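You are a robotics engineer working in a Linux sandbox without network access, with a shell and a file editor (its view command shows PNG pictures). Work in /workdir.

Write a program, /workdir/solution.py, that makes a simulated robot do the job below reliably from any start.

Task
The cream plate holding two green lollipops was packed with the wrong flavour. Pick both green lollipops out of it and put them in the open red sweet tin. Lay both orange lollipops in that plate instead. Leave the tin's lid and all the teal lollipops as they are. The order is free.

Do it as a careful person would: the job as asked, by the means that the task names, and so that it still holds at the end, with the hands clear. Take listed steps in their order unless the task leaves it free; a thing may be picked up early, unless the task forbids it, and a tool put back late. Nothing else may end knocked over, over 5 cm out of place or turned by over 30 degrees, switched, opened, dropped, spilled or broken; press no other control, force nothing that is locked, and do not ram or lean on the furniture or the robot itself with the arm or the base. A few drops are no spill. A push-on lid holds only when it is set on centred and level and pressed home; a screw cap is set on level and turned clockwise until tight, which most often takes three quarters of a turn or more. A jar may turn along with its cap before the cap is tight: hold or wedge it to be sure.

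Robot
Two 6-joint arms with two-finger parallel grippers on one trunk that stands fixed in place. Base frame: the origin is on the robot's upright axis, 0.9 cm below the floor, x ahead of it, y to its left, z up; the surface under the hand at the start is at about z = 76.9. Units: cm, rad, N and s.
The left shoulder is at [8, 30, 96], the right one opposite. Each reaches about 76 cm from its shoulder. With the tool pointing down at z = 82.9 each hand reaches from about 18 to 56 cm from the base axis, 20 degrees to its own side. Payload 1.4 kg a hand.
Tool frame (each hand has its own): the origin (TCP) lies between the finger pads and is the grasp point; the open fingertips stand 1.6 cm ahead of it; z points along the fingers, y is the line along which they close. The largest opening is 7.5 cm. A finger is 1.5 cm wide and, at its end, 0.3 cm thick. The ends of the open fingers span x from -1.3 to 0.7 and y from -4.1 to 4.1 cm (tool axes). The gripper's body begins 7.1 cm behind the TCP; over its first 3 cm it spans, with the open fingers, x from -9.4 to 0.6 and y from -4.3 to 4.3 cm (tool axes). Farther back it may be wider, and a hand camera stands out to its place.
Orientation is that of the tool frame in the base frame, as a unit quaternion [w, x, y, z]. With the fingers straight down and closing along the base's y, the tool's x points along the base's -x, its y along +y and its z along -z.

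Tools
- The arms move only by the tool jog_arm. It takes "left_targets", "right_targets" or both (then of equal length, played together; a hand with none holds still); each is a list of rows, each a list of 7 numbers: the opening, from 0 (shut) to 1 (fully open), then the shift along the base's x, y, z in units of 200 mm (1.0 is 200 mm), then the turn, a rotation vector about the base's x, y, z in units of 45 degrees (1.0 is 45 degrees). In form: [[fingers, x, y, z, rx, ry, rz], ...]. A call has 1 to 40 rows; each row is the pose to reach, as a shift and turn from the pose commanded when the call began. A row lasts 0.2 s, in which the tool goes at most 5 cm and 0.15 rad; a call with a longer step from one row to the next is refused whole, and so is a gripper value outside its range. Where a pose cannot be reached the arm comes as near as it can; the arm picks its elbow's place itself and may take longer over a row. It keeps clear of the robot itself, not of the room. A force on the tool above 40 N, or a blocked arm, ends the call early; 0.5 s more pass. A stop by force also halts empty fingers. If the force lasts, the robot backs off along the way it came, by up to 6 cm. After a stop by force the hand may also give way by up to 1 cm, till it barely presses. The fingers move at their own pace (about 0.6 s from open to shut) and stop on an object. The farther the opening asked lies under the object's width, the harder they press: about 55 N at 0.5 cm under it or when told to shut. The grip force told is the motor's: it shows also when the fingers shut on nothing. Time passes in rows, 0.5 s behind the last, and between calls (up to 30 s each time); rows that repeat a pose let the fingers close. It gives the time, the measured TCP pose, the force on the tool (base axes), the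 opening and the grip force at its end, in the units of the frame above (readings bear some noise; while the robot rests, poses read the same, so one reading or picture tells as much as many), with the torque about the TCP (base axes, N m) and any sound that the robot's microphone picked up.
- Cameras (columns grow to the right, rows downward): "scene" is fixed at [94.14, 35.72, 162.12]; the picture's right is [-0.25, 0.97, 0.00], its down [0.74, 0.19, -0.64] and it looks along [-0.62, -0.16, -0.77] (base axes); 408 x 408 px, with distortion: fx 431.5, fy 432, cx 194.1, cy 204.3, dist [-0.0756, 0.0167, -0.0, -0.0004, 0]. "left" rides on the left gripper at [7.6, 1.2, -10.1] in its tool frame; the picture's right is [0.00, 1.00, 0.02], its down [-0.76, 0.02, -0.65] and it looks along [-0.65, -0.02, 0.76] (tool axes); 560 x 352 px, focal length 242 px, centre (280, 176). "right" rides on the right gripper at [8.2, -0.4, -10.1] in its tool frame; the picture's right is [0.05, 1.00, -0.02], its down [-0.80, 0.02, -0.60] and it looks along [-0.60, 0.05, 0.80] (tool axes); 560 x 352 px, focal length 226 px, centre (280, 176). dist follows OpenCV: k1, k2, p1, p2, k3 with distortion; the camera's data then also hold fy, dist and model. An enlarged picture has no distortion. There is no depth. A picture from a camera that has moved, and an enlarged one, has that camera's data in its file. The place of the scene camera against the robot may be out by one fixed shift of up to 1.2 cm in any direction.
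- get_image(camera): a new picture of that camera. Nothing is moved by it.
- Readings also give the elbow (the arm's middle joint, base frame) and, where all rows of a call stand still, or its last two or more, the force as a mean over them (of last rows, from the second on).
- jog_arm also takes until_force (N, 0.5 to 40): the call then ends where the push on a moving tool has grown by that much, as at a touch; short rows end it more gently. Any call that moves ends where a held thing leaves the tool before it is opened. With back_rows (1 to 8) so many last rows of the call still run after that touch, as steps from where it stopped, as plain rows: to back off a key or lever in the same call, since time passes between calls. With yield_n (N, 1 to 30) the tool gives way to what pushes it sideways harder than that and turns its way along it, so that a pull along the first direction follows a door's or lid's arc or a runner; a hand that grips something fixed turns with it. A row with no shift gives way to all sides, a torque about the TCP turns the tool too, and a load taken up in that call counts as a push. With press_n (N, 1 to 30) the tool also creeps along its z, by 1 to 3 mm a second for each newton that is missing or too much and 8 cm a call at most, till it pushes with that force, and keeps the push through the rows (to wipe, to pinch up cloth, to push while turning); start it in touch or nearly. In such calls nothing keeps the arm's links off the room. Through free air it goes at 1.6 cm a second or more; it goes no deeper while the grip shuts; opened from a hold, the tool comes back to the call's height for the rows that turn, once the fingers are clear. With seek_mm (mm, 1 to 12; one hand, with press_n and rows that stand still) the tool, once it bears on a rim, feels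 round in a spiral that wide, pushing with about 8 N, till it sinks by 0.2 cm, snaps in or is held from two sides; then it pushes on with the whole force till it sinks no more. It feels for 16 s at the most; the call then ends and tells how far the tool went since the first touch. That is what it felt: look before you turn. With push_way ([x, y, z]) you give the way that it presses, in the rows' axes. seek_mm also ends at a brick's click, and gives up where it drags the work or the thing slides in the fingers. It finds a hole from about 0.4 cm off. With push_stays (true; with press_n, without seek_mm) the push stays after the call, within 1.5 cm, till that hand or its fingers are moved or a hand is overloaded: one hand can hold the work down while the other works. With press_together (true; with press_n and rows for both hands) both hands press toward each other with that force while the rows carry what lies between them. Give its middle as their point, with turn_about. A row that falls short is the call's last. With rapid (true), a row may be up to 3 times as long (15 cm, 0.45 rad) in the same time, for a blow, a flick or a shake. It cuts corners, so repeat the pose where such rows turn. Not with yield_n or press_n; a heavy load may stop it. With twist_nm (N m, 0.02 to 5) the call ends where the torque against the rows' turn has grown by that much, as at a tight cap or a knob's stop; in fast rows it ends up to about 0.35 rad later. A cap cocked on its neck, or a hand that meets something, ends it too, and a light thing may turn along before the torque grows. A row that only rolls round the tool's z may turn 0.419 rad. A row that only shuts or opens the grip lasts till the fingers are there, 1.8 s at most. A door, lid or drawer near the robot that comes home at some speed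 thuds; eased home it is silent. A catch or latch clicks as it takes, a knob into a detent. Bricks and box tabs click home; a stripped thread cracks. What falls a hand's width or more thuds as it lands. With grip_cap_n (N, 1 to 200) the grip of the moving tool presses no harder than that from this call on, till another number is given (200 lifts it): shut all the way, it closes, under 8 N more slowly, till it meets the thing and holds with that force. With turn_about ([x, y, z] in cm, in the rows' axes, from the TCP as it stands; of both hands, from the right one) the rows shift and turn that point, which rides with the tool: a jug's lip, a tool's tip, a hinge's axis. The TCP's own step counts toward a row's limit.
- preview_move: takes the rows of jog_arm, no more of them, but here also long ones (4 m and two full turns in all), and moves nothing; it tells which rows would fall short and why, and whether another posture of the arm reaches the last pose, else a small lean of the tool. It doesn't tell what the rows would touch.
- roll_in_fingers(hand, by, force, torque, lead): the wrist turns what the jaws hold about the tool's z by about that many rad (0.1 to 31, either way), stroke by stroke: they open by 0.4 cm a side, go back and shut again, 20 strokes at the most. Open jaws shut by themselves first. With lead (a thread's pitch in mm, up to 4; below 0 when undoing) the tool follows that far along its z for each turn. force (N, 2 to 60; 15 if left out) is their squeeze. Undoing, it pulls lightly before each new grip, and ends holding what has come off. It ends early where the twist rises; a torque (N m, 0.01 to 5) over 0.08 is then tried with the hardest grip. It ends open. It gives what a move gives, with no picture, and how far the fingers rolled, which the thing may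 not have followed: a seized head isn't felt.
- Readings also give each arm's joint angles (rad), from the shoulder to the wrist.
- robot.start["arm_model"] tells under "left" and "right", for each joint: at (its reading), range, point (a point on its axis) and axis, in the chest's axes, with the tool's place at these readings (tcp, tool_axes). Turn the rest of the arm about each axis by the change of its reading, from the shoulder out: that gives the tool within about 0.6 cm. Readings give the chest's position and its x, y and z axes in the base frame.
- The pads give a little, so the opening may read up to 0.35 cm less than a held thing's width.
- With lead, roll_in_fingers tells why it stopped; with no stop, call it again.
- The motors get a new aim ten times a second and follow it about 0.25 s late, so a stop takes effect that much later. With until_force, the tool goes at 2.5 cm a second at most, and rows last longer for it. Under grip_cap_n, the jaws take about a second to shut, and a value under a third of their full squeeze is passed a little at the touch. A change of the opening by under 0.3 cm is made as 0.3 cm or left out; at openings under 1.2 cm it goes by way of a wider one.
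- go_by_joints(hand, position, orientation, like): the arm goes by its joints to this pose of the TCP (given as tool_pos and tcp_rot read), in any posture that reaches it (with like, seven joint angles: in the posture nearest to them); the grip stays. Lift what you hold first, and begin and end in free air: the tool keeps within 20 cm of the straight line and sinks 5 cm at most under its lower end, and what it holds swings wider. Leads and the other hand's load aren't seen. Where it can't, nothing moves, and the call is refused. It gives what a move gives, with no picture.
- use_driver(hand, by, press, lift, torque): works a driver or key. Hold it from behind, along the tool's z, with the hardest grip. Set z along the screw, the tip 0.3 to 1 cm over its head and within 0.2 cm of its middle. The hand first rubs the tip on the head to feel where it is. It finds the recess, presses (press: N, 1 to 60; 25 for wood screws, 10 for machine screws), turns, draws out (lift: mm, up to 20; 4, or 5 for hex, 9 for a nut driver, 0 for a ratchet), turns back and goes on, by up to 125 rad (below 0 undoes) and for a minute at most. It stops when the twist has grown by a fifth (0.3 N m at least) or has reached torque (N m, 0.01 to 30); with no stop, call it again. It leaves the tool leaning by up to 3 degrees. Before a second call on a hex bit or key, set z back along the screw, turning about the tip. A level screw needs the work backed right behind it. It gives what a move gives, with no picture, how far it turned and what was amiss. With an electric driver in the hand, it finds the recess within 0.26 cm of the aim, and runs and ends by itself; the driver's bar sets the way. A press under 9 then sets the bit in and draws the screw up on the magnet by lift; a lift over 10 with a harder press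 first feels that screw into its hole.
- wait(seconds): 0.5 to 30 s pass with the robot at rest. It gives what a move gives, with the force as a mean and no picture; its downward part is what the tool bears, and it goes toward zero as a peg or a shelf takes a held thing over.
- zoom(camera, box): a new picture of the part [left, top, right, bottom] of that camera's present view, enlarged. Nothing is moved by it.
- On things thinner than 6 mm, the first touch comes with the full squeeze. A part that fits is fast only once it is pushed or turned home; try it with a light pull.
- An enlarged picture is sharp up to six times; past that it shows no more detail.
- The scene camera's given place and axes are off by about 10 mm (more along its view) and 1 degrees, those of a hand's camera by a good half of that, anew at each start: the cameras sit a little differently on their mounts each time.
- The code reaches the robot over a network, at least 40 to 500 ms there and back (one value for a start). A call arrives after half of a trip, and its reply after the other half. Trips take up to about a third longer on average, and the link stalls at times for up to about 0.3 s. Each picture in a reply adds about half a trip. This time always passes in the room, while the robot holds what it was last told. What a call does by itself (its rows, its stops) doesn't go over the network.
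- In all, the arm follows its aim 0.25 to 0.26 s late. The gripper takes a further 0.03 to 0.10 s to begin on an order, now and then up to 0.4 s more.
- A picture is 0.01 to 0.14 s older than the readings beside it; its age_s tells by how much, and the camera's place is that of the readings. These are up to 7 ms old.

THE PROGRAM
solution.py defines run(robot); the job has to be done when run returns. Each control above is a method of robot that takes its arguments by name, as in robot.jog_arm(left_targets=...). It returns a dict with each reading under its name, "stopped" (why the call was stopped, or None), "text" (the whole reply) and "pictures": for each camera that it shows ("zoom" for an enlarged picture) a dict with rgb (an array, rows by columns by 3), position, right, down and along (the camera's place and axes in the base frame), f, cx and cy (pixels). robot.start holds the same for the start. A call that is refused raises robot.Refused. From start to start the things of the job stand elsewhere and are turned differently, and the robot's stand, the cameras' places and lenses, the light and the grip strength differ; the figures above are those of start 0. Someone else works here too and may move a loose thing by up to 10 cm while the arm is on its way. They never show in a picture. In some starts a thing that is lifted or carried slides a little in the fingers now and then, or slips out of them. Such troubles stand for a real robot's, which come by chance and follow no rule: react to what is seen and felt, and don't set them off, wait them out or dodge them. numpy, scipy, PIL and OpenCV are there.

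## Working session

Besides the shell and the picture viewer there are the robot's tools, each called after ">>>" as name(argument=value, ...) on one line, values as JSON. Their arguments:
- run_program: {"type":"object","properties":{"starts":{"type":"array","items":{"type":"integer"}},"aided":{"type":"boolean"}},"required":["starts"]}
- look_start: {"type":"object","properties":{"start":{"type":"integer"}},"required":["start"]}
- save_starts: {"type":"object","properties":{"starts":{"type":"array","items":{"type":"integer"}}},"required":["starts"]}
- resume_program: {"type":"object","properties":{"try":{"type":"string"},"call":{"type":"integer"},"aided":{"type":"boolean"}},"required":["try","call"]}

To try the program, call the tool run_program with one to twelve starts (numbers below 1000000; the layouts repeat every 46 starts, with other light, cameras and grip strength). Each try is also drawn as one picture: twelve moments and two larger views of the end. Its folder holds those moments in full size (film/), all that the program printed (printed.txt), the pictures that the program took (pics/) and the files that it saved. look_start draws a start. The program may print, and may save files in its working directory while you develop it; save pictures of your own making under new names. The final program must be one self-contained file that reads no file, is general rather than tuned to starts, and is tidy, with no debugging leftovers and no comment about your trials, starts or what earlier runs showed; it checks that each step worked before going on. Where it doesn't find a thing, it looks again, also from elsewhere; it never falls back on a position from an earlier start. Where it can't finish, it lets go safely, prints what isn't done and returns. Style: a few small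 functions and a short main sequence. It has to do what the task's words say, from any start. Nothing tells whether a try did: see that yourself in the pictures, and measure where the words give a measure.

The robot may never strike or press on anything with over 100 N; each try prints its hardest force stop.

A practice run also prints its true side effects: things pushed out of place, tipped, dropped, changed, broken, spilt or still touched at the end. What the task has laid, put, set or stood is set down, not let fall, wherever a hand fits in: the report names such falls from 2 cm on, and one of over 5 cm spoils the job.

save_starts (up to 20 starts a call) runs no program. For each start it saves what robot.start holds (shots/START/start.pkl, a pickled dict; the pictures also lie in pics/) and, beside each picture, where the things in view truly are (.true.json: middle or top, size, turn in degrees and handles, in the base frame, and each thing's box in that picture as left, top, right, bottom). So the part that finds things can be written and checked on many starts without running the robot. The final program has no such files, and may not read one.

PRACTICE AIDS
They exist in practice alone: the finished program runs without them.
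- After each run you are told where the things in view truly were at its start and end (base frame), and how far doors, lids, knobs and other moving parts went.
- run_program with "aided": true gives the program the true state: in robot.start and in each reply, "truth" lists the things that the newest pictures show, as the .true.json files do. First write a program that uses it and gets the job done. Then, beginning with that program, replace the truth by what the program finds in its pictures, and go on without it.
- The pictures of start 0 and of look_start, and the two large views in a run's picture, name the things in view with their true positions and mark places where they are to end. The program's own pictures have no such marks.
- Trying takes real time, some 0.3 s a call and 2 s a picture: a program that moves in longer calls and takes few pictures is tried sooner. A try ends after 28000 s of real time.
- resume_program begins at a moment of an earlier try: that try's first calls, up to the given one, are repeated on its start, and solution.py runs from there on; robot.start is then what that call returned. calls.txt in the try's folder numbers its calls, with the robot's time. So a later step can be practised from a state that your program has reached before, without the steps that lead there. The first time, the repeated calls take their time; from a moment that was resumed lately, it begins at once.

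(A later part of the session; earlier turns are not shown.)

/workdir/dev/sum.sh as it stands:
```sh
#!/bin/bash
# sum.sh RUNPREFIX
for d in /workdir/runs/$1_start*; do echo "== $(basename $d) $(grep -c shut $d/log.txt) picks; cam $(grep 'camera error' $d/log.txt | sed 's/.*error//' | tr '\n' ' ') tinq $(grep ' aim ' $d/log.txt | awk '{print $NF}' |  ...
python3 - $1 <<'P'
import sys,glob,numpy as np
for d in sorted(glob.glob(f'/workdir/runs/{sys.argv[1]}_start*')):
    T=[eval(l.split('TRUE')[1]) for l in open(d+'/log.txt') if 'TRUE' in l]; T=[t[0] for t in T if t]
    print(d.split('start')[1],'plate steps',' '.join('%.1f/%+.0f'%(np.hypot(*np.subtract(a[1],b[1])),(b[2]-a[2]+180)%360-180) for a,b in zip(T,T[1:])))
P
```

>>> run_program(starts=[70,30,81,77,1,74], aided=true)

```text
start 70: the program ran to its end; ended at 339 s after 288 calls; force stops 0; side effects: none; picture: runs/018_start70/film.png
truly, at the start (base frame, cm): lollipop middle [44.5, 12.1, 77.7], turned 106.0 degrees; tin top [49.1, 36.2, 77.1], turned -83.0 degrees; lollipop middle [49.2, 14.2, 77.8], turned 115.0 degrees; lollipop middle [42.6, -10.9, 77.1], turned -140.0 degrees; plate middle [47.5, 11.8, 78.4], turned 25.0 degrees; lollipop middle [57.4, -14.5, 77.1], turned -73.0 degrees; sweet tin middle [49.1, 36.2, 80.7], turned -83.0 degrees; lollipop middle [49.1, 37.6, 80.7], turned 147.0 degrees; lollipop middle [49.6, 34.8, 79.9], turned -128.0 degrees; lollipop middle [48.8, 36.9, 79.1], turned 167.0 degrees; lollipop middle [49.1, 35.3, 78.3], turned -148.0 degrees; lollipop gift pack middle [45.8, -56.4, 82.7], turned -2.0 degrees; lollipop gift pack middle [45.9, -57.1, 90.7], turned 3.0 degrees; lollipop gift pack middle [45.9, -56.8, 86.7], turned -172.0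 degrees; lollipop gift pack middle [45.8, -56.3, 78.7], turned -172.0 degrees; lid middle [65.7, 45.4, 78.9], turned -83.0 degrees
truly, at the end (base frame, cm): lollipop middle [48.6, 36.5, 82.3], turned -179.0 degrees; lollipop middle [48.6, 36.3, 81.5], turned -179.0 degrees; lollipop middle [46.5, 13.9, 77.7], turned 49.0 degrees; plate middle [48.6, 11.8, 78.4], turned 28.0 degrees; lollipop middle [51.1, 11.1, 77.9], turned -63.0 degrees; lollipop gift pack middle [45.9, -57.1, 90.7], turned 3.0 degrees; sweet tin middle [49.1, 36.2, 80.7], turned -83.0 degrees; lollipop middle [49.1, 37.5, 80.7], turned 147.0 degrees; lollipop gift pack middle [45.9, -56.8, 86.7], turned -172.0 degrees; lollipop middle [49.6, 34.8, 79.9], turned -128.0 degrees; lollipop gift pack middle [45.8, -56.4, 82.7], turned -2.0 degrees; lollipop middle [49.1, 35.3, 78.3], turned -148.0 degrees; lollipop gift pack middle [45.8, -56.3, 78.7], turned -172.0 degrees
Done.
t 336.3

start 30: the program ran to its end; ended at 465 s after 337 calls; force stops 0; side effects: none; picture: runs/018_start30/film.png
truly, at the start (base frame, cm): lollipop middle [63.1, 1.4, 76.9], turned -27.0 degrees; lollipop middle [61.1, -3.4, 76.9], turned -22.0 degrees; lollipop middle [51.9, -19.8, 76.2], turned 59.0 degrees; plate middle [60.7, -0.4, 77.5], turned -112.0 degrees; lollipop middle [69.1, -23.6, 76.2], turned -16.0 degrees; sweet tin middle [60.3, 23.9, 79.8], turned -93.0 degrees
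truly, at the end (base frame, cm): lollipop middle [59.9, 23.9, 80.6], turned -170.0 degrees; lollipop middle [60.5, 23.9, 81.4], turned 180.0 degrees; lollipop middle [62.3, 1.2, 76.7], turned 138.0 degrees; plate middle [61.7, -0.2, 77.5], turned -111.0 degrees; lollipop middle [60.1, -3.7, 76.9], turned -29.0 degrees; lollipop gift pack middle [36.4, -69.4, 89.8], turned -50.0 degrees; lollipop gift pack middle [37.0, -69.2, 85.8], turned 135.0 degrees; lollipop gift pack middle [37.6, -68.9, 81.8], turned -55.0 degrees; lollipop gift pack middle [37.8, -68.9, 77.8], turned 135.0 degrees; sweet tin middle [60.3, 23.9, 79.8], turned -93.0 degrees
Done.
t 461.0

start 81: the program ran to its end; ended at 248 s after 215 calls; force stops 0; side effects: none; picture: runs/018_start81/film.png
truly, at the start (base frame, cm): lollipop middle [48.4, -16.4, 77.3], turned 179.0 degrees; tin top [52.6, 10.1, 76.7], turned -96.0 degrees; lollipop middle [47.8, -11.3, 77.3], turned -174.0 degrees; lollipop middle [38.2, -38.4, 76.7], turned -95.0 degrees; plate middle [49.6, -13.6, 78.0], turned 96.0 degrees; lollipop middle [60.8, -36.2, 76.7], turned 60.0 degrees; sweet tin middle [52.6, 10.1, 80.3], turned -96.0 degrees; lollipop middle [52.9, 11.4, 80.3], turned 134.0 degrees; lollipop middle [52.7, 8.6, 79.5], turned -141.0 degrees; lollipop middle [52.5, 10.8, 78.7], turned 154.0 degrees; lollipop middle [52.3, 10.1, 77.1], turned 174.0 degrees
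truly, at the end (base frame, cm): lollipop middle [51.5, 9.9, 81.0], turned 179.0 degrees; tin top [52.6, 10.1, 76.7], turned -96.0 degrees; lollipop middle [52.1, 10.1, 81.8], turned 169.0 degrees; lollipop middle [51.6, -13.3, 77.4], turned 119.0 degrees; plate middle [49.6, -13.8, 78.0], turned 96.0 degrees; lollipop middle [49.9, -16.9, 77.2], turned 2.0 degrees; lollipop gift pack middle [37.6, -73.6, 90.3], turned 2.0 degrees; lollipop gift pack middle [37.6, -73.3, 86.3], turned -173.0 degrees; lollipop gift pack middle [37.5, -72.9, 82.3], turned -3.0 degrees; sweet tin middle [52.6, 10.1, 80.3], turned -96.0 degrees
Done.
t 244.5

start 77: the program ran to its end; ended at 634 s after 511 calls; force stops 0; side effects: none; picture: runs/018_start77/film.png
truly, at the start (base frame, cm): lollipop middle [48.6, 1.4, 76.6], turned -12.0 degrees; tin top [43.4, 20.5, 76.0], turned -91.0 degrees; lollipop middle [47.6, -3.8, 76.6], turned -11.0 degrees; lollipop middle [37.9, -23.2, 76.0], turned 97.0 degrees; plate middle [46.6, -0.9, 77.3], turned -101.0 degrees; lollipop middle [51.0, -22.4, 76.0], turned -113.0 degrees; lollipop middle [43.6, 21.9, 79.6], turned 139.0 degrees; sweet tin middle [43.4, 20.5, 79.6], turned -91.0 degrees; lollipop middle [43.7, 19.1, 78.8], turned -136.0 degrees; lollipop middle [43.2, 21.2, 78.0], turned 159.0 degrees; lollipop middle [43.3, 19.7, 77.2], turned -156.0 degrees; lollipop middle [43.1, 20.5, 76.4], turned 179.0 degrees; lid middle [66.9, 34.3, 77.7], turned -43.0 degrees
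truly, at the end (base frame, cm): lollipop middle [42.8, 20.4, 81.1], turned -169.0 degrees; tin top [43.2, 20.7, 76.0], turned -91.0 degrees; lollipop middle [42.5, 20.7, 80.3], turned -170.0 degrees; lollipop middle [43.3, -0.9, 76.6], turned 97.0 degrees; plate middle [46.4, -1.0, 77.3], turned -101.0 degrees; lollipop middle [48.5, -3.2, 76.6], turned -106.0 degrees; lollipop gift pack middle [35.8, -59.2, 89.6], turned 1.0 degrees; lollipop gift pack middle [35.8, -58.9, 85.6], turned -174.0 degrees; lollipop gift pack middle [35.7, -58.5, 81.6], turned -4.0 degrees; sweet tin middle [43.2, 20.7, 79.6], turned -91.0 degrees; lollipop middle [43.6, 22.0, 79.5], turned 138.0 degrees; lollipop gift pack middle [35.7, -58.4, 77.6], turned -174.0 degrees; lollipop middle [43.6, 19.3, 78.7], turned -136.0 degrees; lollipop middle [43.1, 21.4, 77.9], turned 159.0 degrees; lollipop middle [43.1, 19.9, 77.1], turned -156.0 degrees; lollipop middle [42.9, 20.7, 76.3], turned 179.0 degrees
Done.
t 630.8

start 1: the program ran to its end; ended at 253 s after 220 calls; force stops 0; side effects: none; picture: runs/018_start1/film.png
truly, at the start (base frame, cm): lollipop middle [54.7, 9.9, 76.4], turned 82.0 degrees; tin top [53.3, 30.3, 75.8], turned -88.0 degrees; lollipop middle [59.8, 10.0, 76.4], turned 81.0 degrees; lollipop middle [46.1, -16.8, 75.8], turned -26.0 degrees; plate middle [57.0, 9.0, 77.1], turned -9.0 degrees; lollipop middle [66.5, -27.6, 75.8], turned -109.0 degrees; sweet tin middle [53.3, 30.3, 79.4], turned -88.0 degrees; lollipop middle [53.4, 31.6, 79.4], turned 142.0 degrees; lollipop middle [53.6, 28.9, 78.6], turned -133.0 degrees; lollipop middle [53.2, 29.4, 77.0], turned -153.0 degrees
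truly, at the end (base frame, cm): lollipop middle [52.6, 30.7, 80.9], turned 171.0 degrees; lollipop middle [52.9, 30.6, 80.1], turned 172.0 degrees; lollipop middle [54.6, 6.7, 76.5], turned -73.0 degrees; plate middle [57.7, 8.6, 77.1], turned -14.0 degrees; lollipop middle [59.5, 8.0, 76.3], turned -76.0 degrees; lollipop gift pack middle [40.3, -62.2, 89.4], turned -19.0 degrees; lollipop gift pack middle [40.3, -61.9, 85.4], turned 166.0 degrees; lollipop gift pack middle [40.4, -61.4, 81.4], turned -24.0 degrees; sweet tin middle [53.3, 30.3, 79.4], turned -88.0 degrees; lollipop middle [53.4, 31.7, 79.3], turned 142.0 degrees; lollipop middle [53.6, 28.9, 78.5], turned -133.0 degrees; lollipop gift pack middle [40.5, -61.4, 77.4], turned 166.0 degrees; lollipop middle [53.1, 31.0, 77.7], turned 162.0 degrees; lollipop middle [53.2, 29.4, 77.0], turned -153.0 degrees; lollipop middle [53.0, 30.3, 76.2], turned -178.0 degrees
Done.
t 250.2

start 74: the program ran to its end; ended at 251 s after 224 calls; force stops 0; side effects: none; picture: runs/018_start74/film.png
truly, at the start (base frame, cm): lollipop middle [56.2, 6.9, 77.1], turned 86.0 degrees; tin top [49.3, 24.6, 76.4], turned -84.0 degrees; lollipop middle [62.0, 7.1, 77.1], turned 97.0 degrees; lollipop middle [47.5, -19.1, 76.4], turned -100.0 degrees; plate middle [59.1, 5.7, 77.7], turned 5.0 degrees; lollipop middle [59.8, -20.7, 76.4], turned -91.0 degrees; lollipop middle [49.3, 25.9, 80.0], turned 146.0 degrees; sweet tin middle [49.3, 24.6, 80.0], turned -84.0 degrees; lollipop middle [49.7, 23.2, 79.2], turned -129.0 degrees; lollipop middle [49.0, 25.3, 78.4], turned 166.0 degrees; lollipop middle [49.2, 23.7, 77.6], turned -149.0 degrees; lollipop middle [49.0, 24.6, 76.8],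 turned -174.0 degrees
truly, at the end (base frame, cm): lollipop middle [48.2, 24.8, 80.8], turned 180.0 degrees; tin top [49.3, 24.6, 76.4], turned -84.0 degrees; lollipop middle [48.9, 24.7, 81.6], turned 179.0 degrees; lollipop middle [59.1, 8.0, 76.9], turned 149.0 degrees; plate middle [58.7, 5.7, 77.7], turned 5.0 degrees; lollipop middle [57.1, 2.6, 77.1], turned -39.0 degrees; sweet tin middle [49.3, 24.6, 80.0], turned -84.0 degrees; lollipop middle [49.5, 25.9, 80.0], turned 146.0 degrees; lollipop middle [49.9, 23.1, 79.2], turned -130.0 degrees; lollipop middle [49.2, 25.2, 78.4], turned 165.0 degrees; lollipop middle [49.3, 23.7, 77.6], turned -150.0 degrees; lollipop middle [49.0, 24.6, 76.8], turned -174.0 degrees
Done.
t 247.8
```

```bash
cd /workdir && dev/sum.sh 018 | cut -c1-260 | head -120
```

```text
== 018_start1 4 picks; cam  [ 0.04 -0.36  0.38]  [-0.25 -0.74  1.29]  tinq 0.86 pale 0.86  [ 1.73 -0.2   5.5 ]  [ 1.42 -0.04  6.  ] 
== 018_start30 6 picks; cam  [-0.7  -0.1   0.53]  [-0.15  0.2   0.74]  tinq 1.25 pale 0.89  [1.59 0.52 5.  ]  [2.25 0.11 5.5 ] 
== 018_start70 7 picks; cam  [ 0.94  0.   -0.48]  [0.1  0.49 0.33]  tinq 1.10 pale 0.86  [1.65 0.24 4.9 ]  [1.65 0.44 6.  ] 
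  152   lifted 0.0 | true-head [-0.86 -1.29 -3.8 ] yaw -70.0 tilt 0
  152 MISS 1
  244   lifted 0.0 | true-head [-2.1  -0.92 -3.84] yaw -70.0 tilt 0
  244 MISS 1
  275   lifted 0.0 | true-head [-1.18 -1.51 -3.72] yaw -61.0 tilt 0
  275 MISS 2
== 018_start74 4 picks; cam  [ 0.06 -0.42 -0.42]  [0.13 0.24 1.09]  tinq 0.97 pale 0.95  [1.25 0.16 5.2 ]  [1.75 0.26 5.8 ] 
== 018_start77 9 picks; cam  [-0.18  0.68  0.57]  [-0.92 -0.23  0.19]  tinq 0.85 pale 0.92  [1.21 0.31 4.8 ]  [1.61 0.11 5.3 ] 
   59 STOPPED ['stopped in row 1 (left hand): the held thing left the tool; the commanded pose is now the measured one']
   64 MISS 1
  103 STOPPED ['stopped in row 12 (left hand): the held thing left the tool; the commanded pose is now the measured one']
  107 MISS 2
  123 MISS 3
  195 MISS 1
  264 MISS 1
  340 MISS 1
  402 MISS 1
  418 MISS 2
  440 MISS 3
  464 MISS 4
  503 STOPPED ['stopped in row 4 (left hand): the held thing left the tool; the commanded pose is now the measured one']
  511 MISS 5
== 018_start81 4 picks; cam  [ 0.67  0.02 -0.73]  [ 0.3   0.03 -0.41]  tinq 1.05 pale 0.94  [ 1.25 -0.14  5.5 ]  [ 1.51 -0.41  5.8 ] 
1 plate steps 0.3/-2 0.6/-2 0.4/-1 0.0/+0
30 plate steps 0.4/-1 0.0/+0 0.0/+0 0.0/+0 0.3/+2 0.3/+0
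70 plate steps 0.6/-2 0.6/-1 0.0/+0 0.1/+0 0.0/+0 0.0/+0 0.6/+6
74 plate steps 0.3/+0 0.1/+0 0.2/+0 0.0/+0
77 plate steps 0.1/-1 0.3/+2 0.0/+0 0.1/+0 0.0/+0 0.0/+0 0.0/+0 0.2/+0 0.0/+0 0.1/-1 0.0/+0 0.0/+0 0.0/+0 0.0/+0 0.2/-1 0.1/+1 0.0/+0
81 plate steps 0.1/+0 0.1/+1 0.0/-1 0.0/+0
```

```bash
cd /workdir && sed -n 1,440p dev/main.py
```

```text
"""Moves the green lollipops from the plate into the tin and lays the orange ones in the plate.

Lengths are in cm and angles in rad. A pose is (x, y, z, yaw, pitch, roll); a lollipop's yaw points
from its wrapper to the end of its stick. Lollipops are taken by the stick.
"""
import cv2
import numpy as np
from scipy.spatial.transform import Rotation
import sys; sys.path.insert(0, '/workdir/dev'); import dbg  #D

UP = np.array([0.0, 0.0, 1.0])
RNG = np.random.default_rng(0)

# The robot. Points on the hand are in the tool frame.
DOWN = np.diag([-1.0, 1.0, -1.0])
SHOULDER = {"left": np.array([6.0, 30.0, 96.0]), "right": np.array([6.0, -30.0, 96.0])}
HOME = {"left": np.array([24.0, 36.0, 100.0]), "right": np.array([24.0, -36.0, 100.0])}
UPPER_ARM, FOREARM, WRIST, STRETCHED, ROLL_LIMIT = 26.4, 25.2, 7.4, 51.0, 2.03
TIP = np.array([0.1, 0.0, 1.6])
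TIP_TO_WRIST = np.array([-4.5, 0.0, -18.23])
TIP_TO_CAMERA = np.array([8.0, 0.0, -11.6])
WIDE = 7.5
# Balls (x, y, z, radius) that cover the camera, the gripper's body and the fingers.
HULL = np.array([(8.3, 0, -10.2, 2.0), (4, 0, -11, 1.5)]
                + [(x, y, -7.1, 0.8) for x in (-9.4, -4.4, 0.6) for y in (-4.5, 0, 4.5)]
                + [(x * s, y * (0.8 + 2.8 * s), 1.6 - 8.7 * s, 0)
                   for x in (-8, 0.7) for y in (-1, 1) for s in (0.3, 0.45, 0.6, 0.75)])

# The things. Places on a lollipop are counted from its middle toward the end of its stick.
HEAD_AT, GRIP_AT, THICKNESS = -2.15, 2.7, 0.8
PLATE_RADIUS, PLATE_HEIGHT = 12.0, 3.4
TIN_RADIUS, TIN_HEIGHT = 7.3, 8.0
PILE_HEIGHT, PILE_OFFSET = 4.4, 1.8
CARRY_HEIGHT = 16.0
# First and last hue in degrees, and the saturations between which a pixel comes to count.
COLOURS = {"orange": (15, 42, 0.4, 0.7), "green": (66, 118, 0.25, 0.55),
           "teal": (165, 215, 0.45, 0.7), "red": (-30, 17, 0.35, 0.6)}
WORK_AREA = np.array([53.0, -3.0, 76.0])


# ---------------------------------------------------------------- geometry

def turn(order, *angles):
    angles = np.stack(np.broadcast_arrays(*angles), -1).astype(float)
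    return Rotation.from_euler(order, angles.reshape(-1, len(order))).as_matrix().reshape(angles.shape[:-1] + (3, 3))


def heading(yaw):
    return np.stack([np.cos(yaw), np.sin(yaw), np.zeros_like(yaw)], -1)


def wrap(angle):
    return (angle + np.pi) % (2 * np.pi) - np.pi


def ramp(x, low, high):
    return np.clip((x - low) / (high - low), 0, 1)


def apart(a, b):
    return np.linalg.norm(a[..., :2] - b[..., :2], axis=-1)


def at_height(point, z):
    return np.append(point[:2], z)


def along(pose, distance):
    return pose[..., :3] + distance * heading(pose[..., 3])


def grid(middle, half_x, half_y, step):
    x, y = np.meshgrid(np.arange(-half_x, half_x + step / 2, step), np.arange(-half_y, half_y + step / 2, step))
    return middle[:3] + np.stack([x, y, 0 * x], -1)


def hand_rotation(yaw, lean):
    """The tool's axes over a stick of that yaw; a lean is (half turn, forward tilt, side tilt)."""
    lean = np.asarray(lean)
    return turn("ZXY", yaw + lean[..., 0], lean[..., 2], -lean[..., 1]) @ DOWN


def posture(hand, tip, R):
    """Swing, pitch, side and roll angle and the wrist's radius of an arm with its fingertips there."""
    wrist = tip + R @ TIP_TO_WRIST - SHOULDER[hand]
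    swing = np.arctan2(wrist[..., 1], wrist[..., 0])
    M = turn("Z", -swing) @ R @ DOWN
    return np.stack([swing, np.arctan2(M[..., 0, 2], M[..., 2, 2]), np.arcsin(np.clip(-M[..., 1, 2], -1, 1)),
                     np.arctan2(M[..., 1, 0], M[..., 1, 1]), np.hypot(wrist[..., 0], wrist[..., 1])], -1)


def farthest(hand, z, R, pitch):
    """The largest radius of the wrist that the elbow and the wrist's pitch joint allow."""
    height = z + (R @ TIP_TO_WRIST)[..., 2] - SHOULDER[hand][2] + WRIST * np.cos(pitch)
    straight = np.sqrt(np.maximum(STRETCHED ** 2 - height ** 2, 0))
    rise = np.minimum(0.15 - pitch, np.arcsin(np.clip(height / STRETCHED, -1, 1)))
    bent = np.sqrt(np.maximum(UPPER_ARM ** 2 - (height - FOREARM * np.sin(rise)) ** 2, 0)) + FOREARM * np.cos(rise)
    return 2.0 - WRIST * np.sin(pitch) + np.minimum(straight, bent)


def spare_reach(hand, tip, R):
    """How much farther out the wrist could go; far below zero where it can't roll so or meets the parked arm."""
    _, pitch, _, roll, radius = np.moveaxis(posture(hand, tip, R), -1, 0)
    clear = apart(tip + R @ TIP_TO_WRIST, HOME[hand] * (1, -1, 1)) > 23
    possible = clear & (np.abs(roll) < ROLL_LIMIT - 0.08) & (radius > 17)
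    return np.where(possible, farthest(hand, tip[..., 2], R, pitch) - radius, -99.0)


# ---------------------------------------------------------------- seeing

class View:
    """A picture with its camera. What is hidden or out of the picture reads as NaN."""

    def __init__(self, picture, shift=0.0, hidden=None):
        self.rgb = picture["rgb"][..., :3].astype(np.float32) / 255
        if hidden is not None:
            self.rgb[hidden] = np.nan
        self.position = np.array(picture["position"], float) + shift
        self.axes = np.array([picture["right"], picture["down"], picture["along"]], float)
        self.focal = np.array([picture["f"], picture.get("fy", picture["f"])])
        self.centre = np.array([picture["cx"], picture["cy"]]) - 0.5
        self.dist = picture.get("dist", np.zeros(5))

    def project(self, points):
        local = (points - self.position) @ self.axes.T
        xy = local[..., :2] / np.maximum(local[..., 2:], 1e-3)
        r2 = np.minimum((xy ** 2).sum(-1, keepdims=True), 1.5)
        return xy * (1 + self.dist[0] * r2 + self.dist[1] * r2 ** 2) * self.focal + self.centre

    def sample(self, points, image=None):
        pixels = np.clip(self.project(points), -9, 9999).astype(np.float32)
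        return cv2.remap(self.rgb if image is None else image, pixels, None, cv2.INTER_LINEAR, borderValue=[np.nan] * 4)

    def pixels_per_cm(self, point):
        return self.focal[0] / np.linalg.norm(point[:3] - self.position)

    def blurred(self, point, size):
        return cv2.GaussianBlur(self.rgb, (0, 0), max(0.5, size * self.pixels_per_cm(point)))

    def slide(self, points, z):
        """Where the lines of sight to these points are at height z."""
        rays = points - self.position
        return self.position + rays * (z - self.position[2]) / rays[..., 2:]


def likeness(rgb, colour):
    first, last, pale, full = COLOURS[colour]
    hue, saturation, value = cv2.split(cv2.cvtColor(np.nan_to_num(rgb), cv2.COLOR_RGB2HSV))
    saturation *= 1 + 0.3 * ramp(value, 0.9, 1)  # overexposure pales a colour
    inside = (last - first) / 2 - np.abs((hue - (first + last) / 2 + 180) % 360 - 180)
    like = ramp(inside, -5, 2) * ramp(saturation, pale, full) * ramp(value, 0.05, 0.12)
    return np.where(np.isnan(rgb[..., 0]), np.float32(np.nan), like)


def placed(poses, points):
    return poses[:, None, :3] + points @ turn("ZYX", *poses[:, 3:].T).transpose(0, 2, 1)


def fit(view, score, guess, spread, rounds=20, tries=200):
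    """Cross-entropy search for the pose that scores best. Height is searched along the line of sight."""
    ray = guess[:3] - view.position
    axes = np.diag(np.array(spread, float))
    axes[2, :2] = spread[2] * ray[:2] / min(ray[2], -0.3 * np.linalg.norm(ray))
    mean, cov = np.zeros(6), np.eye(6)
    for _ in range(rounds):
        steps = RNG.multivariate_normal(mean, cov, tries)
        scores = score(guess + steps @ axes) - 0.01 * (steps[:, [2, 4, 5]] ** 2).sum(1)
        best = steps[np.argsort(-scores)[:tries // 10]]
        cov = 0.5 * cov + 0.5 * (best - mean).T @ (best - mean) / len(best)
        mean = best.mean(0)
    pose = guess + mean @ axes
    return score(pose[None])[0], pose


def lollipop_probes():
    """Rows of eight points: inside and outside the wrapper, on and beside its print, on and beside the stick."""
    s = np.linspace(-1, 1, 8)

    def row(x, y):
        return np.stack(np.broadcast_arrays(x, y, 0 * s), -1)

    def outline(gap):
        return [row(HEAD_AT + side * (3.2 + gap), 2.2 * s) for side in (-1, 1)] + \
               [row(HEAD_AT + 2.7 * s, side * (2.72 + gap)) for side in (-1, 1)]

    def marks(lines, radius):
        return [row(x, width * s) for x, width in zip(lines, (2.3, 1.8, 1.6, 2.3))] + \
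               [row(radius * np.cos(2.75 * s + a) - 1.7, radius * np.sin(2.75 * s + a)) for a in (0, 0.4)]

    points = np.concatenate(outline(-0.15) + outline(-0.9) + outline(0.15) + outline(0.7)
                            + marks((-4.75, -3.5, -0.4, 0.5), 0.72) + marks((-4.25, -2.85, -0.8, 0.05), 1.05)
                            + [row(3.2 + 1.8 * s, y) for y in (0, -0.33, 0.33)])
    points[:, 2] = 0.4 * ramp(np.abs(points[:, 0] - HEAD_AT), 2.7, 1.2) * ramp(np.abs(points[:, 1]), 2.7, 1.2)
    return points


def lollipop_score(view, colour, near):
    rgb, probes = view.blurred(near, 0.09), lollipop_probes()
    maps = np.dstack([likeness(rgb, colour), np.log(rgb.min(2) + 0.08)])

    def score(poses):
        like, light = np.moveaxis(view.sample(placed(poses, probes), maps).reshape(len(poses), -1, 8, 2), -1, 0)
        wrapper = np.nan_to_num(like[:, :8] - like[:, 8:16], nan=0.2).mean((1, 2))
        marks = np.nan_to_num(np.tanh((light[:, 16:22] - light[:, 22:28]) / 0.3) * like[:, 22:28]).mean((1, 2))
        flanks = np.nan_to_num(np.tanh((light[:, 28:29] - light[:, 29:]) / 0.15)).mean(2)
        return wrapper + 0.6 * marks + 0.2 * np.maximum(flanks.min(1), -0.6 * flanks.max(1))
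    return score


def densest(like, ground):
    """The middle of the strongest wrapper-sized patch in a map over a grid of 0.25 cm, or None."""
    density = cv2.GaussianBlur(like, (0, 0), 6)
    return ground[np.unravel_index(density.argmax(), density.shape)] if density.max() > 0.22 else None


def find_lollipops(view, colour, near, reach, doubt):
    """Poses of the lollipops of that colour round a place whose height is known to within doubt."""
    ground = grid(near, reach, reach, 0.25)
    like = np.nan_to_num(likeness(view.sample(ground), colour))
    score, found = lollipop_score(view, colour, near), []
    for _ in range(4):
        head = densest(like, ground)
        if head is None:
            break
        spread = (1.2, 1.2, doubt, 0.4, 0.07, 0.07)
        quality, pose = max((fit(view, score, np.r_[head - HEAD_AT * heading(yaw), yaw, 0, 0], spread)
                             for yaw in np.arange(6) * np.pi / 3), key=lambda result: result[0])
        dbg.fit(view, colour, quality, pose)  #D
        if quality > 0.8 and all(apart(along(pose, HEAD_AT), along(other, HEAD_AT)) > 2 for other in found):
            found.append(pose)
        local = (view.slide(ground, pose[2]) - along(pose, HEAD_AT)) @ turn("Z", pose[3])
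        like[(np.abs(local[..., :2]) < (3.8, 3.2)).all(-1) | (apart(ground, head) < 1.5)] = 0
    return found


ROUND = heading(np.linspace(0, 2 * np.pi, 40, endpoint=False))


def circle(view, foot, radius, z, gap):
    """Points of a level circle, set off to the outside by gap as the camera sees it."""
    points = radius * ROUND + z * UP
    outward = np.cross(points + foot[:3] - view.position, np.cross(UP, ROUND))
    return points + gap * outward / np.linalg.norm(outward, axis=1, keepdims=True)


def contrast(a, b):
    return np.nan_to_num(np.tanh(np.abs(a - b).max(-1) / 0.4), nan=0.3).mean(1)


def tin_score(view, foot):
    """An edge all round the rim, and a red wall on the camera's side."""
    rgb = view.blurred(foot, 0.06)
    maps = np.dstack([likeness(rgb, "red"), np.log(rgb + 0.04)])
    facing = ROUND @ (view.position - foot[:3]) > TIN_RADIUS
    probes = np.concatenate([circle(view, foot, TIN_RADIUS, z, gap)
                             for z in (TIN_HEIGHT, 0) for gap in (-0.15, 0.15, -0.9, 0.9)])

    def score(poses):
        seen = view.sample(placed(poses, probes), maps).reshape(len(poses), -1, len(ROUND), 4)
        red = seen[..., 0][:, :, facing]
        wall = np.nan_to_num(red[:, [1, 3, 4, 6]] - red[:, [0, 2, 5, 7]], nan=0.1).sum((1, 2))
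        return wall / (4 * max(facing.sum(), 8)) + contrast(seen[:, 0, :, 1:], seen[:, 1, :, 1:])
    return score


def plate_score(view, foot):
    """An edge all round the rim, and a dish that is lighter than what lies round it."""
    maps = np.log(view.blurred(foot, 0.08) + 0.04)
    probes = np.concatenate([circle(view, foot, PLATE_RADIUS, PLATE_HEIGHT, gap) for gap in (-0.2, 0.2, 0.8, 2)]
                            + [7.5 * ROUND + 1.8 * UP])

    def score(poses):
        seen = view.sample(placed(poses, probes), maps).reshape(len(poses), -1, len(ROUND), 3)
        light = seen[..., :2].mean(-1)
        dish = np.nan_to_num(np.tanh((light[:, [0, 4, 4]] - light[:, 1:4]) / 0.4), nan=0.2).mean((1, 2))
        return dish + contrast(seen[:, 0], seen[:, 1])
    return score


def find_vessel(view, name, near, reach, doubt, least=0.85):
    """The point on the table under the middle of the plate's or the tin's rim, within reach (x, y) of a place, or None."""
    scorer, height = (plate_score, PLATE_HEIGHT) if name == "plate" else (tin_score, TIN_HEIGHT)
    seeds = np.pad(grid(near, *reach, 1.0).reshape(-1, 3), ((0, 0), (0, 3)))
    scores, results = scorer(view, near)(seeds), []
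    spread = np.array([1, 1, doubt, 0, doubt / 30, doubt / 30])
    while len(results) < 4 and np.isfinite(scores).any():
        seed = seeds[scores.argmax()]
        scores[apart(seeds, seed) < 3] = -np.inf
        results.append(fit(view, scorer(view, seed), seed, spread, 14))
    pose = max(results, key=lambda result: result[0])[1]
    quality, pose = fit(view, scorer(view, pose), pose, spread / 2, 14)
    dbg.fit(view, name, quality, pose)  #D
    return placed(pose[None], height * UP[None])[0, 0] - height * UP if quality > least else None


def off_tin(view, tin, points):
    """How far from the middle of the tin's opening the lines of sight to these points pass."""
    return apart(view.slide(points, tin[2] + TIN_HEIGHT), tin)


def find_pile_yaw(view, tin):
    """The way the sticks in the tin point: away from the side where the teal wrappers are heaped."""
    points = grid(tin + 4 * UP, 7, 7, 0.25)
    points = points[(off_tin(view, tin, points) < 7) & (apart(points, tin) < 7)]
    teal = np.nan_to_num(likeness(view.sample(points[None]), "teal"))[0]
    yaws = np.radians(np.arange(0, 360, 5))
    heaps = ramp(apart(points, tin - PILE_OFFSET * heading(yaws)[:, None]), 4.3, 3.3)
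    heaps -= heaps.mean(1, keepdims=True)
    return yaws[np.argmax(heaps @ teal / (np.linalg.norm(heaps, axis=1) + 1e-6))]


def finger_mask(view, tip):
    """The dark shape that rises from the picture's lower edge to the fingertips."""
    grey = cv2.GaussianBlur(view.rgb.mean(2), (0, 0), 0.7)
    column, row = view.project(tip)
    rows, columns = np.indices(grey.shape)
    wedge = (rows > row - 50) & (np.abs(columns - column) < 130 + np.maximum(rows - row, 0))
    dark = wedge & (grey < 0.55 * np.percentile(grey[wedge & (rows < row + 30)], 70))
    labels = cv2.connectedComponents(dark.astype(np.uint8))[1]
    return dark & np.isin(labels, labels[-1])


def camera_error(view, fingers, tip, R):
    """How far, in the tool frame, a hand's camera sits from its given place, judged by the open fingertips, or None."""
    rows, columns = np.nonzero(fingers)
    rays = []
    for side in (-1, 1):
        finger = np.abs(columns - view.project(tip)[0] - 65 * side) < 65
        if not finger.any():
            return None
        top = rows[finger].min()
        pixel = np.array([columns[finger & (rows < top + 3)].mean(), top])
        rays.append(np.append((pixel - view.centre) / view.focal, 1) @ view.axes @ R)
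    lengths = np.linalg.lstsq(np.transpose(rays) * [-1, 1], [0, WIDE + 0.3, 0], rcond=None)[0]
    error = [0.5, 0, 0] - lengths @ rays / 2 - (view.position - tip) @ R
    dbg.say('camera error', error)  #D
    return error if np.linalg.norm(error) < 2.5 else None


# ---------------------------------------------------------------- moving

class Arm:
    """One arm, moved by its fingertips: aim and aim_R are what it was told, tip and R what it reads."""

    def __init__(self, robot, hand):
        self.robot, self.hand, self.gap = robot, hand, WIDE
        self.home = HOME[hand]
        self.read(robot.start)
        self.aim, self.aim_R = self.tip, self.R
        self.camera_error, self.masks, self.blocked = np.zeros(3), {}, False

    def read(self, reply):
        self.R = Rotation.from_quat(np.roll(reply[self.hand + "_tcp_rot"], -1)).as_matrix()
        self.tip = reply[self.hand + "_tool_pos"] + self.R @ TIP
        self.opening = reply[self.hand + "_opening"]
        self.push = reply[self.hand + "_wrist_force"][2]

    def play(self, tips, Rs):
        start = self.aim - self.aim_R @ TIP
        rows = [[self.gap / WIDE, *((tip - R @ TIP - start) / 20).tolist(),
                 *(Rotation.from_matrix(R @ self.aim_R.T).as_rotvec() / (np.pi / 4)).tolist()]
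                for tip, R in zip(tips, Rs)]
        reply = self.robot.jog_arm(**{self.hand + "_targets": rows})
        self.read(reply)
        self.blocked = bool(reply["stopped"]) and "left the tool" not in reply["stopped"]
        done = not reply["stopped"] and "out of reach" not in reply["text"]
        if not done: dbg.stopped(reply)  #D
        self.aim, self.aim_R = (tips[-1], Rs[-1]) if done else (self.tip, self.R)
        return done

    def move(self, tip, R=None, step=3.5):
        """Goes there with the arm's angles changing evenly, or as near as the arm reaches."""
        first = posture(self.hand, self.aim, self.aim_R)
        last = posture(self.hand, tip, self.aim_R if R is None else R)
        last[3] = np.clip(last[3], -ROLL_LIMIT, ROLL_LIMIT)
        swing, pitch, side, roll, radius = np.linspace(first, last, 400).T
        Rs = turn("ZYX", swing, pitch, side) @ turn("Z", roll) @ DOWN
        z = np.linspace(self.aim[2], tip[2], len(Rs))
        beyond = np.maximum(0, radius - farthest(self.hand, z, Rs, pitch))
        radius -= beyond - np.linspace(beyond[0], 0, len(Rs))
        tips = SHOULDER[self.hand] + radius[:, None] * heading(swing) - Rs @ TIP_TO_WRIST
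        tips[:, 2] = z
        effort = np.cumsum(np.maximum(np.linalg.norm(np.diff(tips, axis=0), axis=1) / step,
                                      np.abs(last - first)[:4].sum() / len(Rs) / 0.13) + 1e-6)
        rows = 1 + np.searchsorted(effort, np.linspace(0, effort[-1], int(effort[-1]) + 2)[1:])
        return all(self.play(tips[rows[i:i + 20]], Rs[rows[i:i + 20]]) for i in range(0, len(rows), 20))

    def travel(self, tip, R, height):
        """Goes there by way of a safe height, starting afresh where a move is cut short."""
        for _ in range(3):
            if self.aim[2] > height - 0.5 or self.move(at_height(self.aim, height)):
                break
        for _ in range(3):
            if self.move(at_height(tip, max(tip[2], height)), R) or self.blocked:
                break
        if tip[2] < height and not self.blocked:
            self.move(tip, R)

    def lower(self, tip, depth, gently=False):
        """Steps down on that point until it touches or is so far below it. Tells whether it touched."""
        pushes, stuck = [], 0
        dbg.trace(self, tip, True)  #D
        for _ in range(30):
            error = tip - self.tip
            drop = min(depth - error[2], 0.5 if error[2] > -2 else 1.0)
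            if drop < 0.1:
                break
            sideways = np.clip(error[:2], -0.7, 0.7) * (0.7 if stuck < 2 else 0)
            if not self.move(self.aim + np.append(sideways, -max(drop, 0.25))):
                break
            dbg.trace(self, tip)  #D
            stuck = stuck + 1 if tip[2] - error[2] - self.tip[2] < 0.3 else 0
            pressing = len(pushes) > 1 and self.push > np.median(pushes) + (3 if stuck else 6)
            if pressing or stuck > (1 if gently and error[2] > -1.5 else 5):
                return True
            if not stuck or len(pushes) < 3:
                pushes.append(self.push)
        return False

    def ease_off(self):
        """Rises until the fingertips have just left what they pressed on."""
        pressed = self.tip[2]
        for _ in range(6):
            if self.tip[2] < pressed + 0.25:
                self.move(self.aim + 0.6 * UP)

    def grip(self, gap):
        self.gap = gap
        self.play([self.aim] * 2, [self.aim_R] * 2)

    def holds(self):
        return self.gap == 0 and self.opening > 0.06

    def park(self):
        if self.gap != WIDE or np.linalg.norm(self.aim - self.home) > 1:
            self.travel(self.home, DOWN, self.home[2] - 7)
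            self.grip(WIDE)

    def look(self):
        picture = self.robot.get_image(camera=self.hand)["pictures"][self.hand]
```

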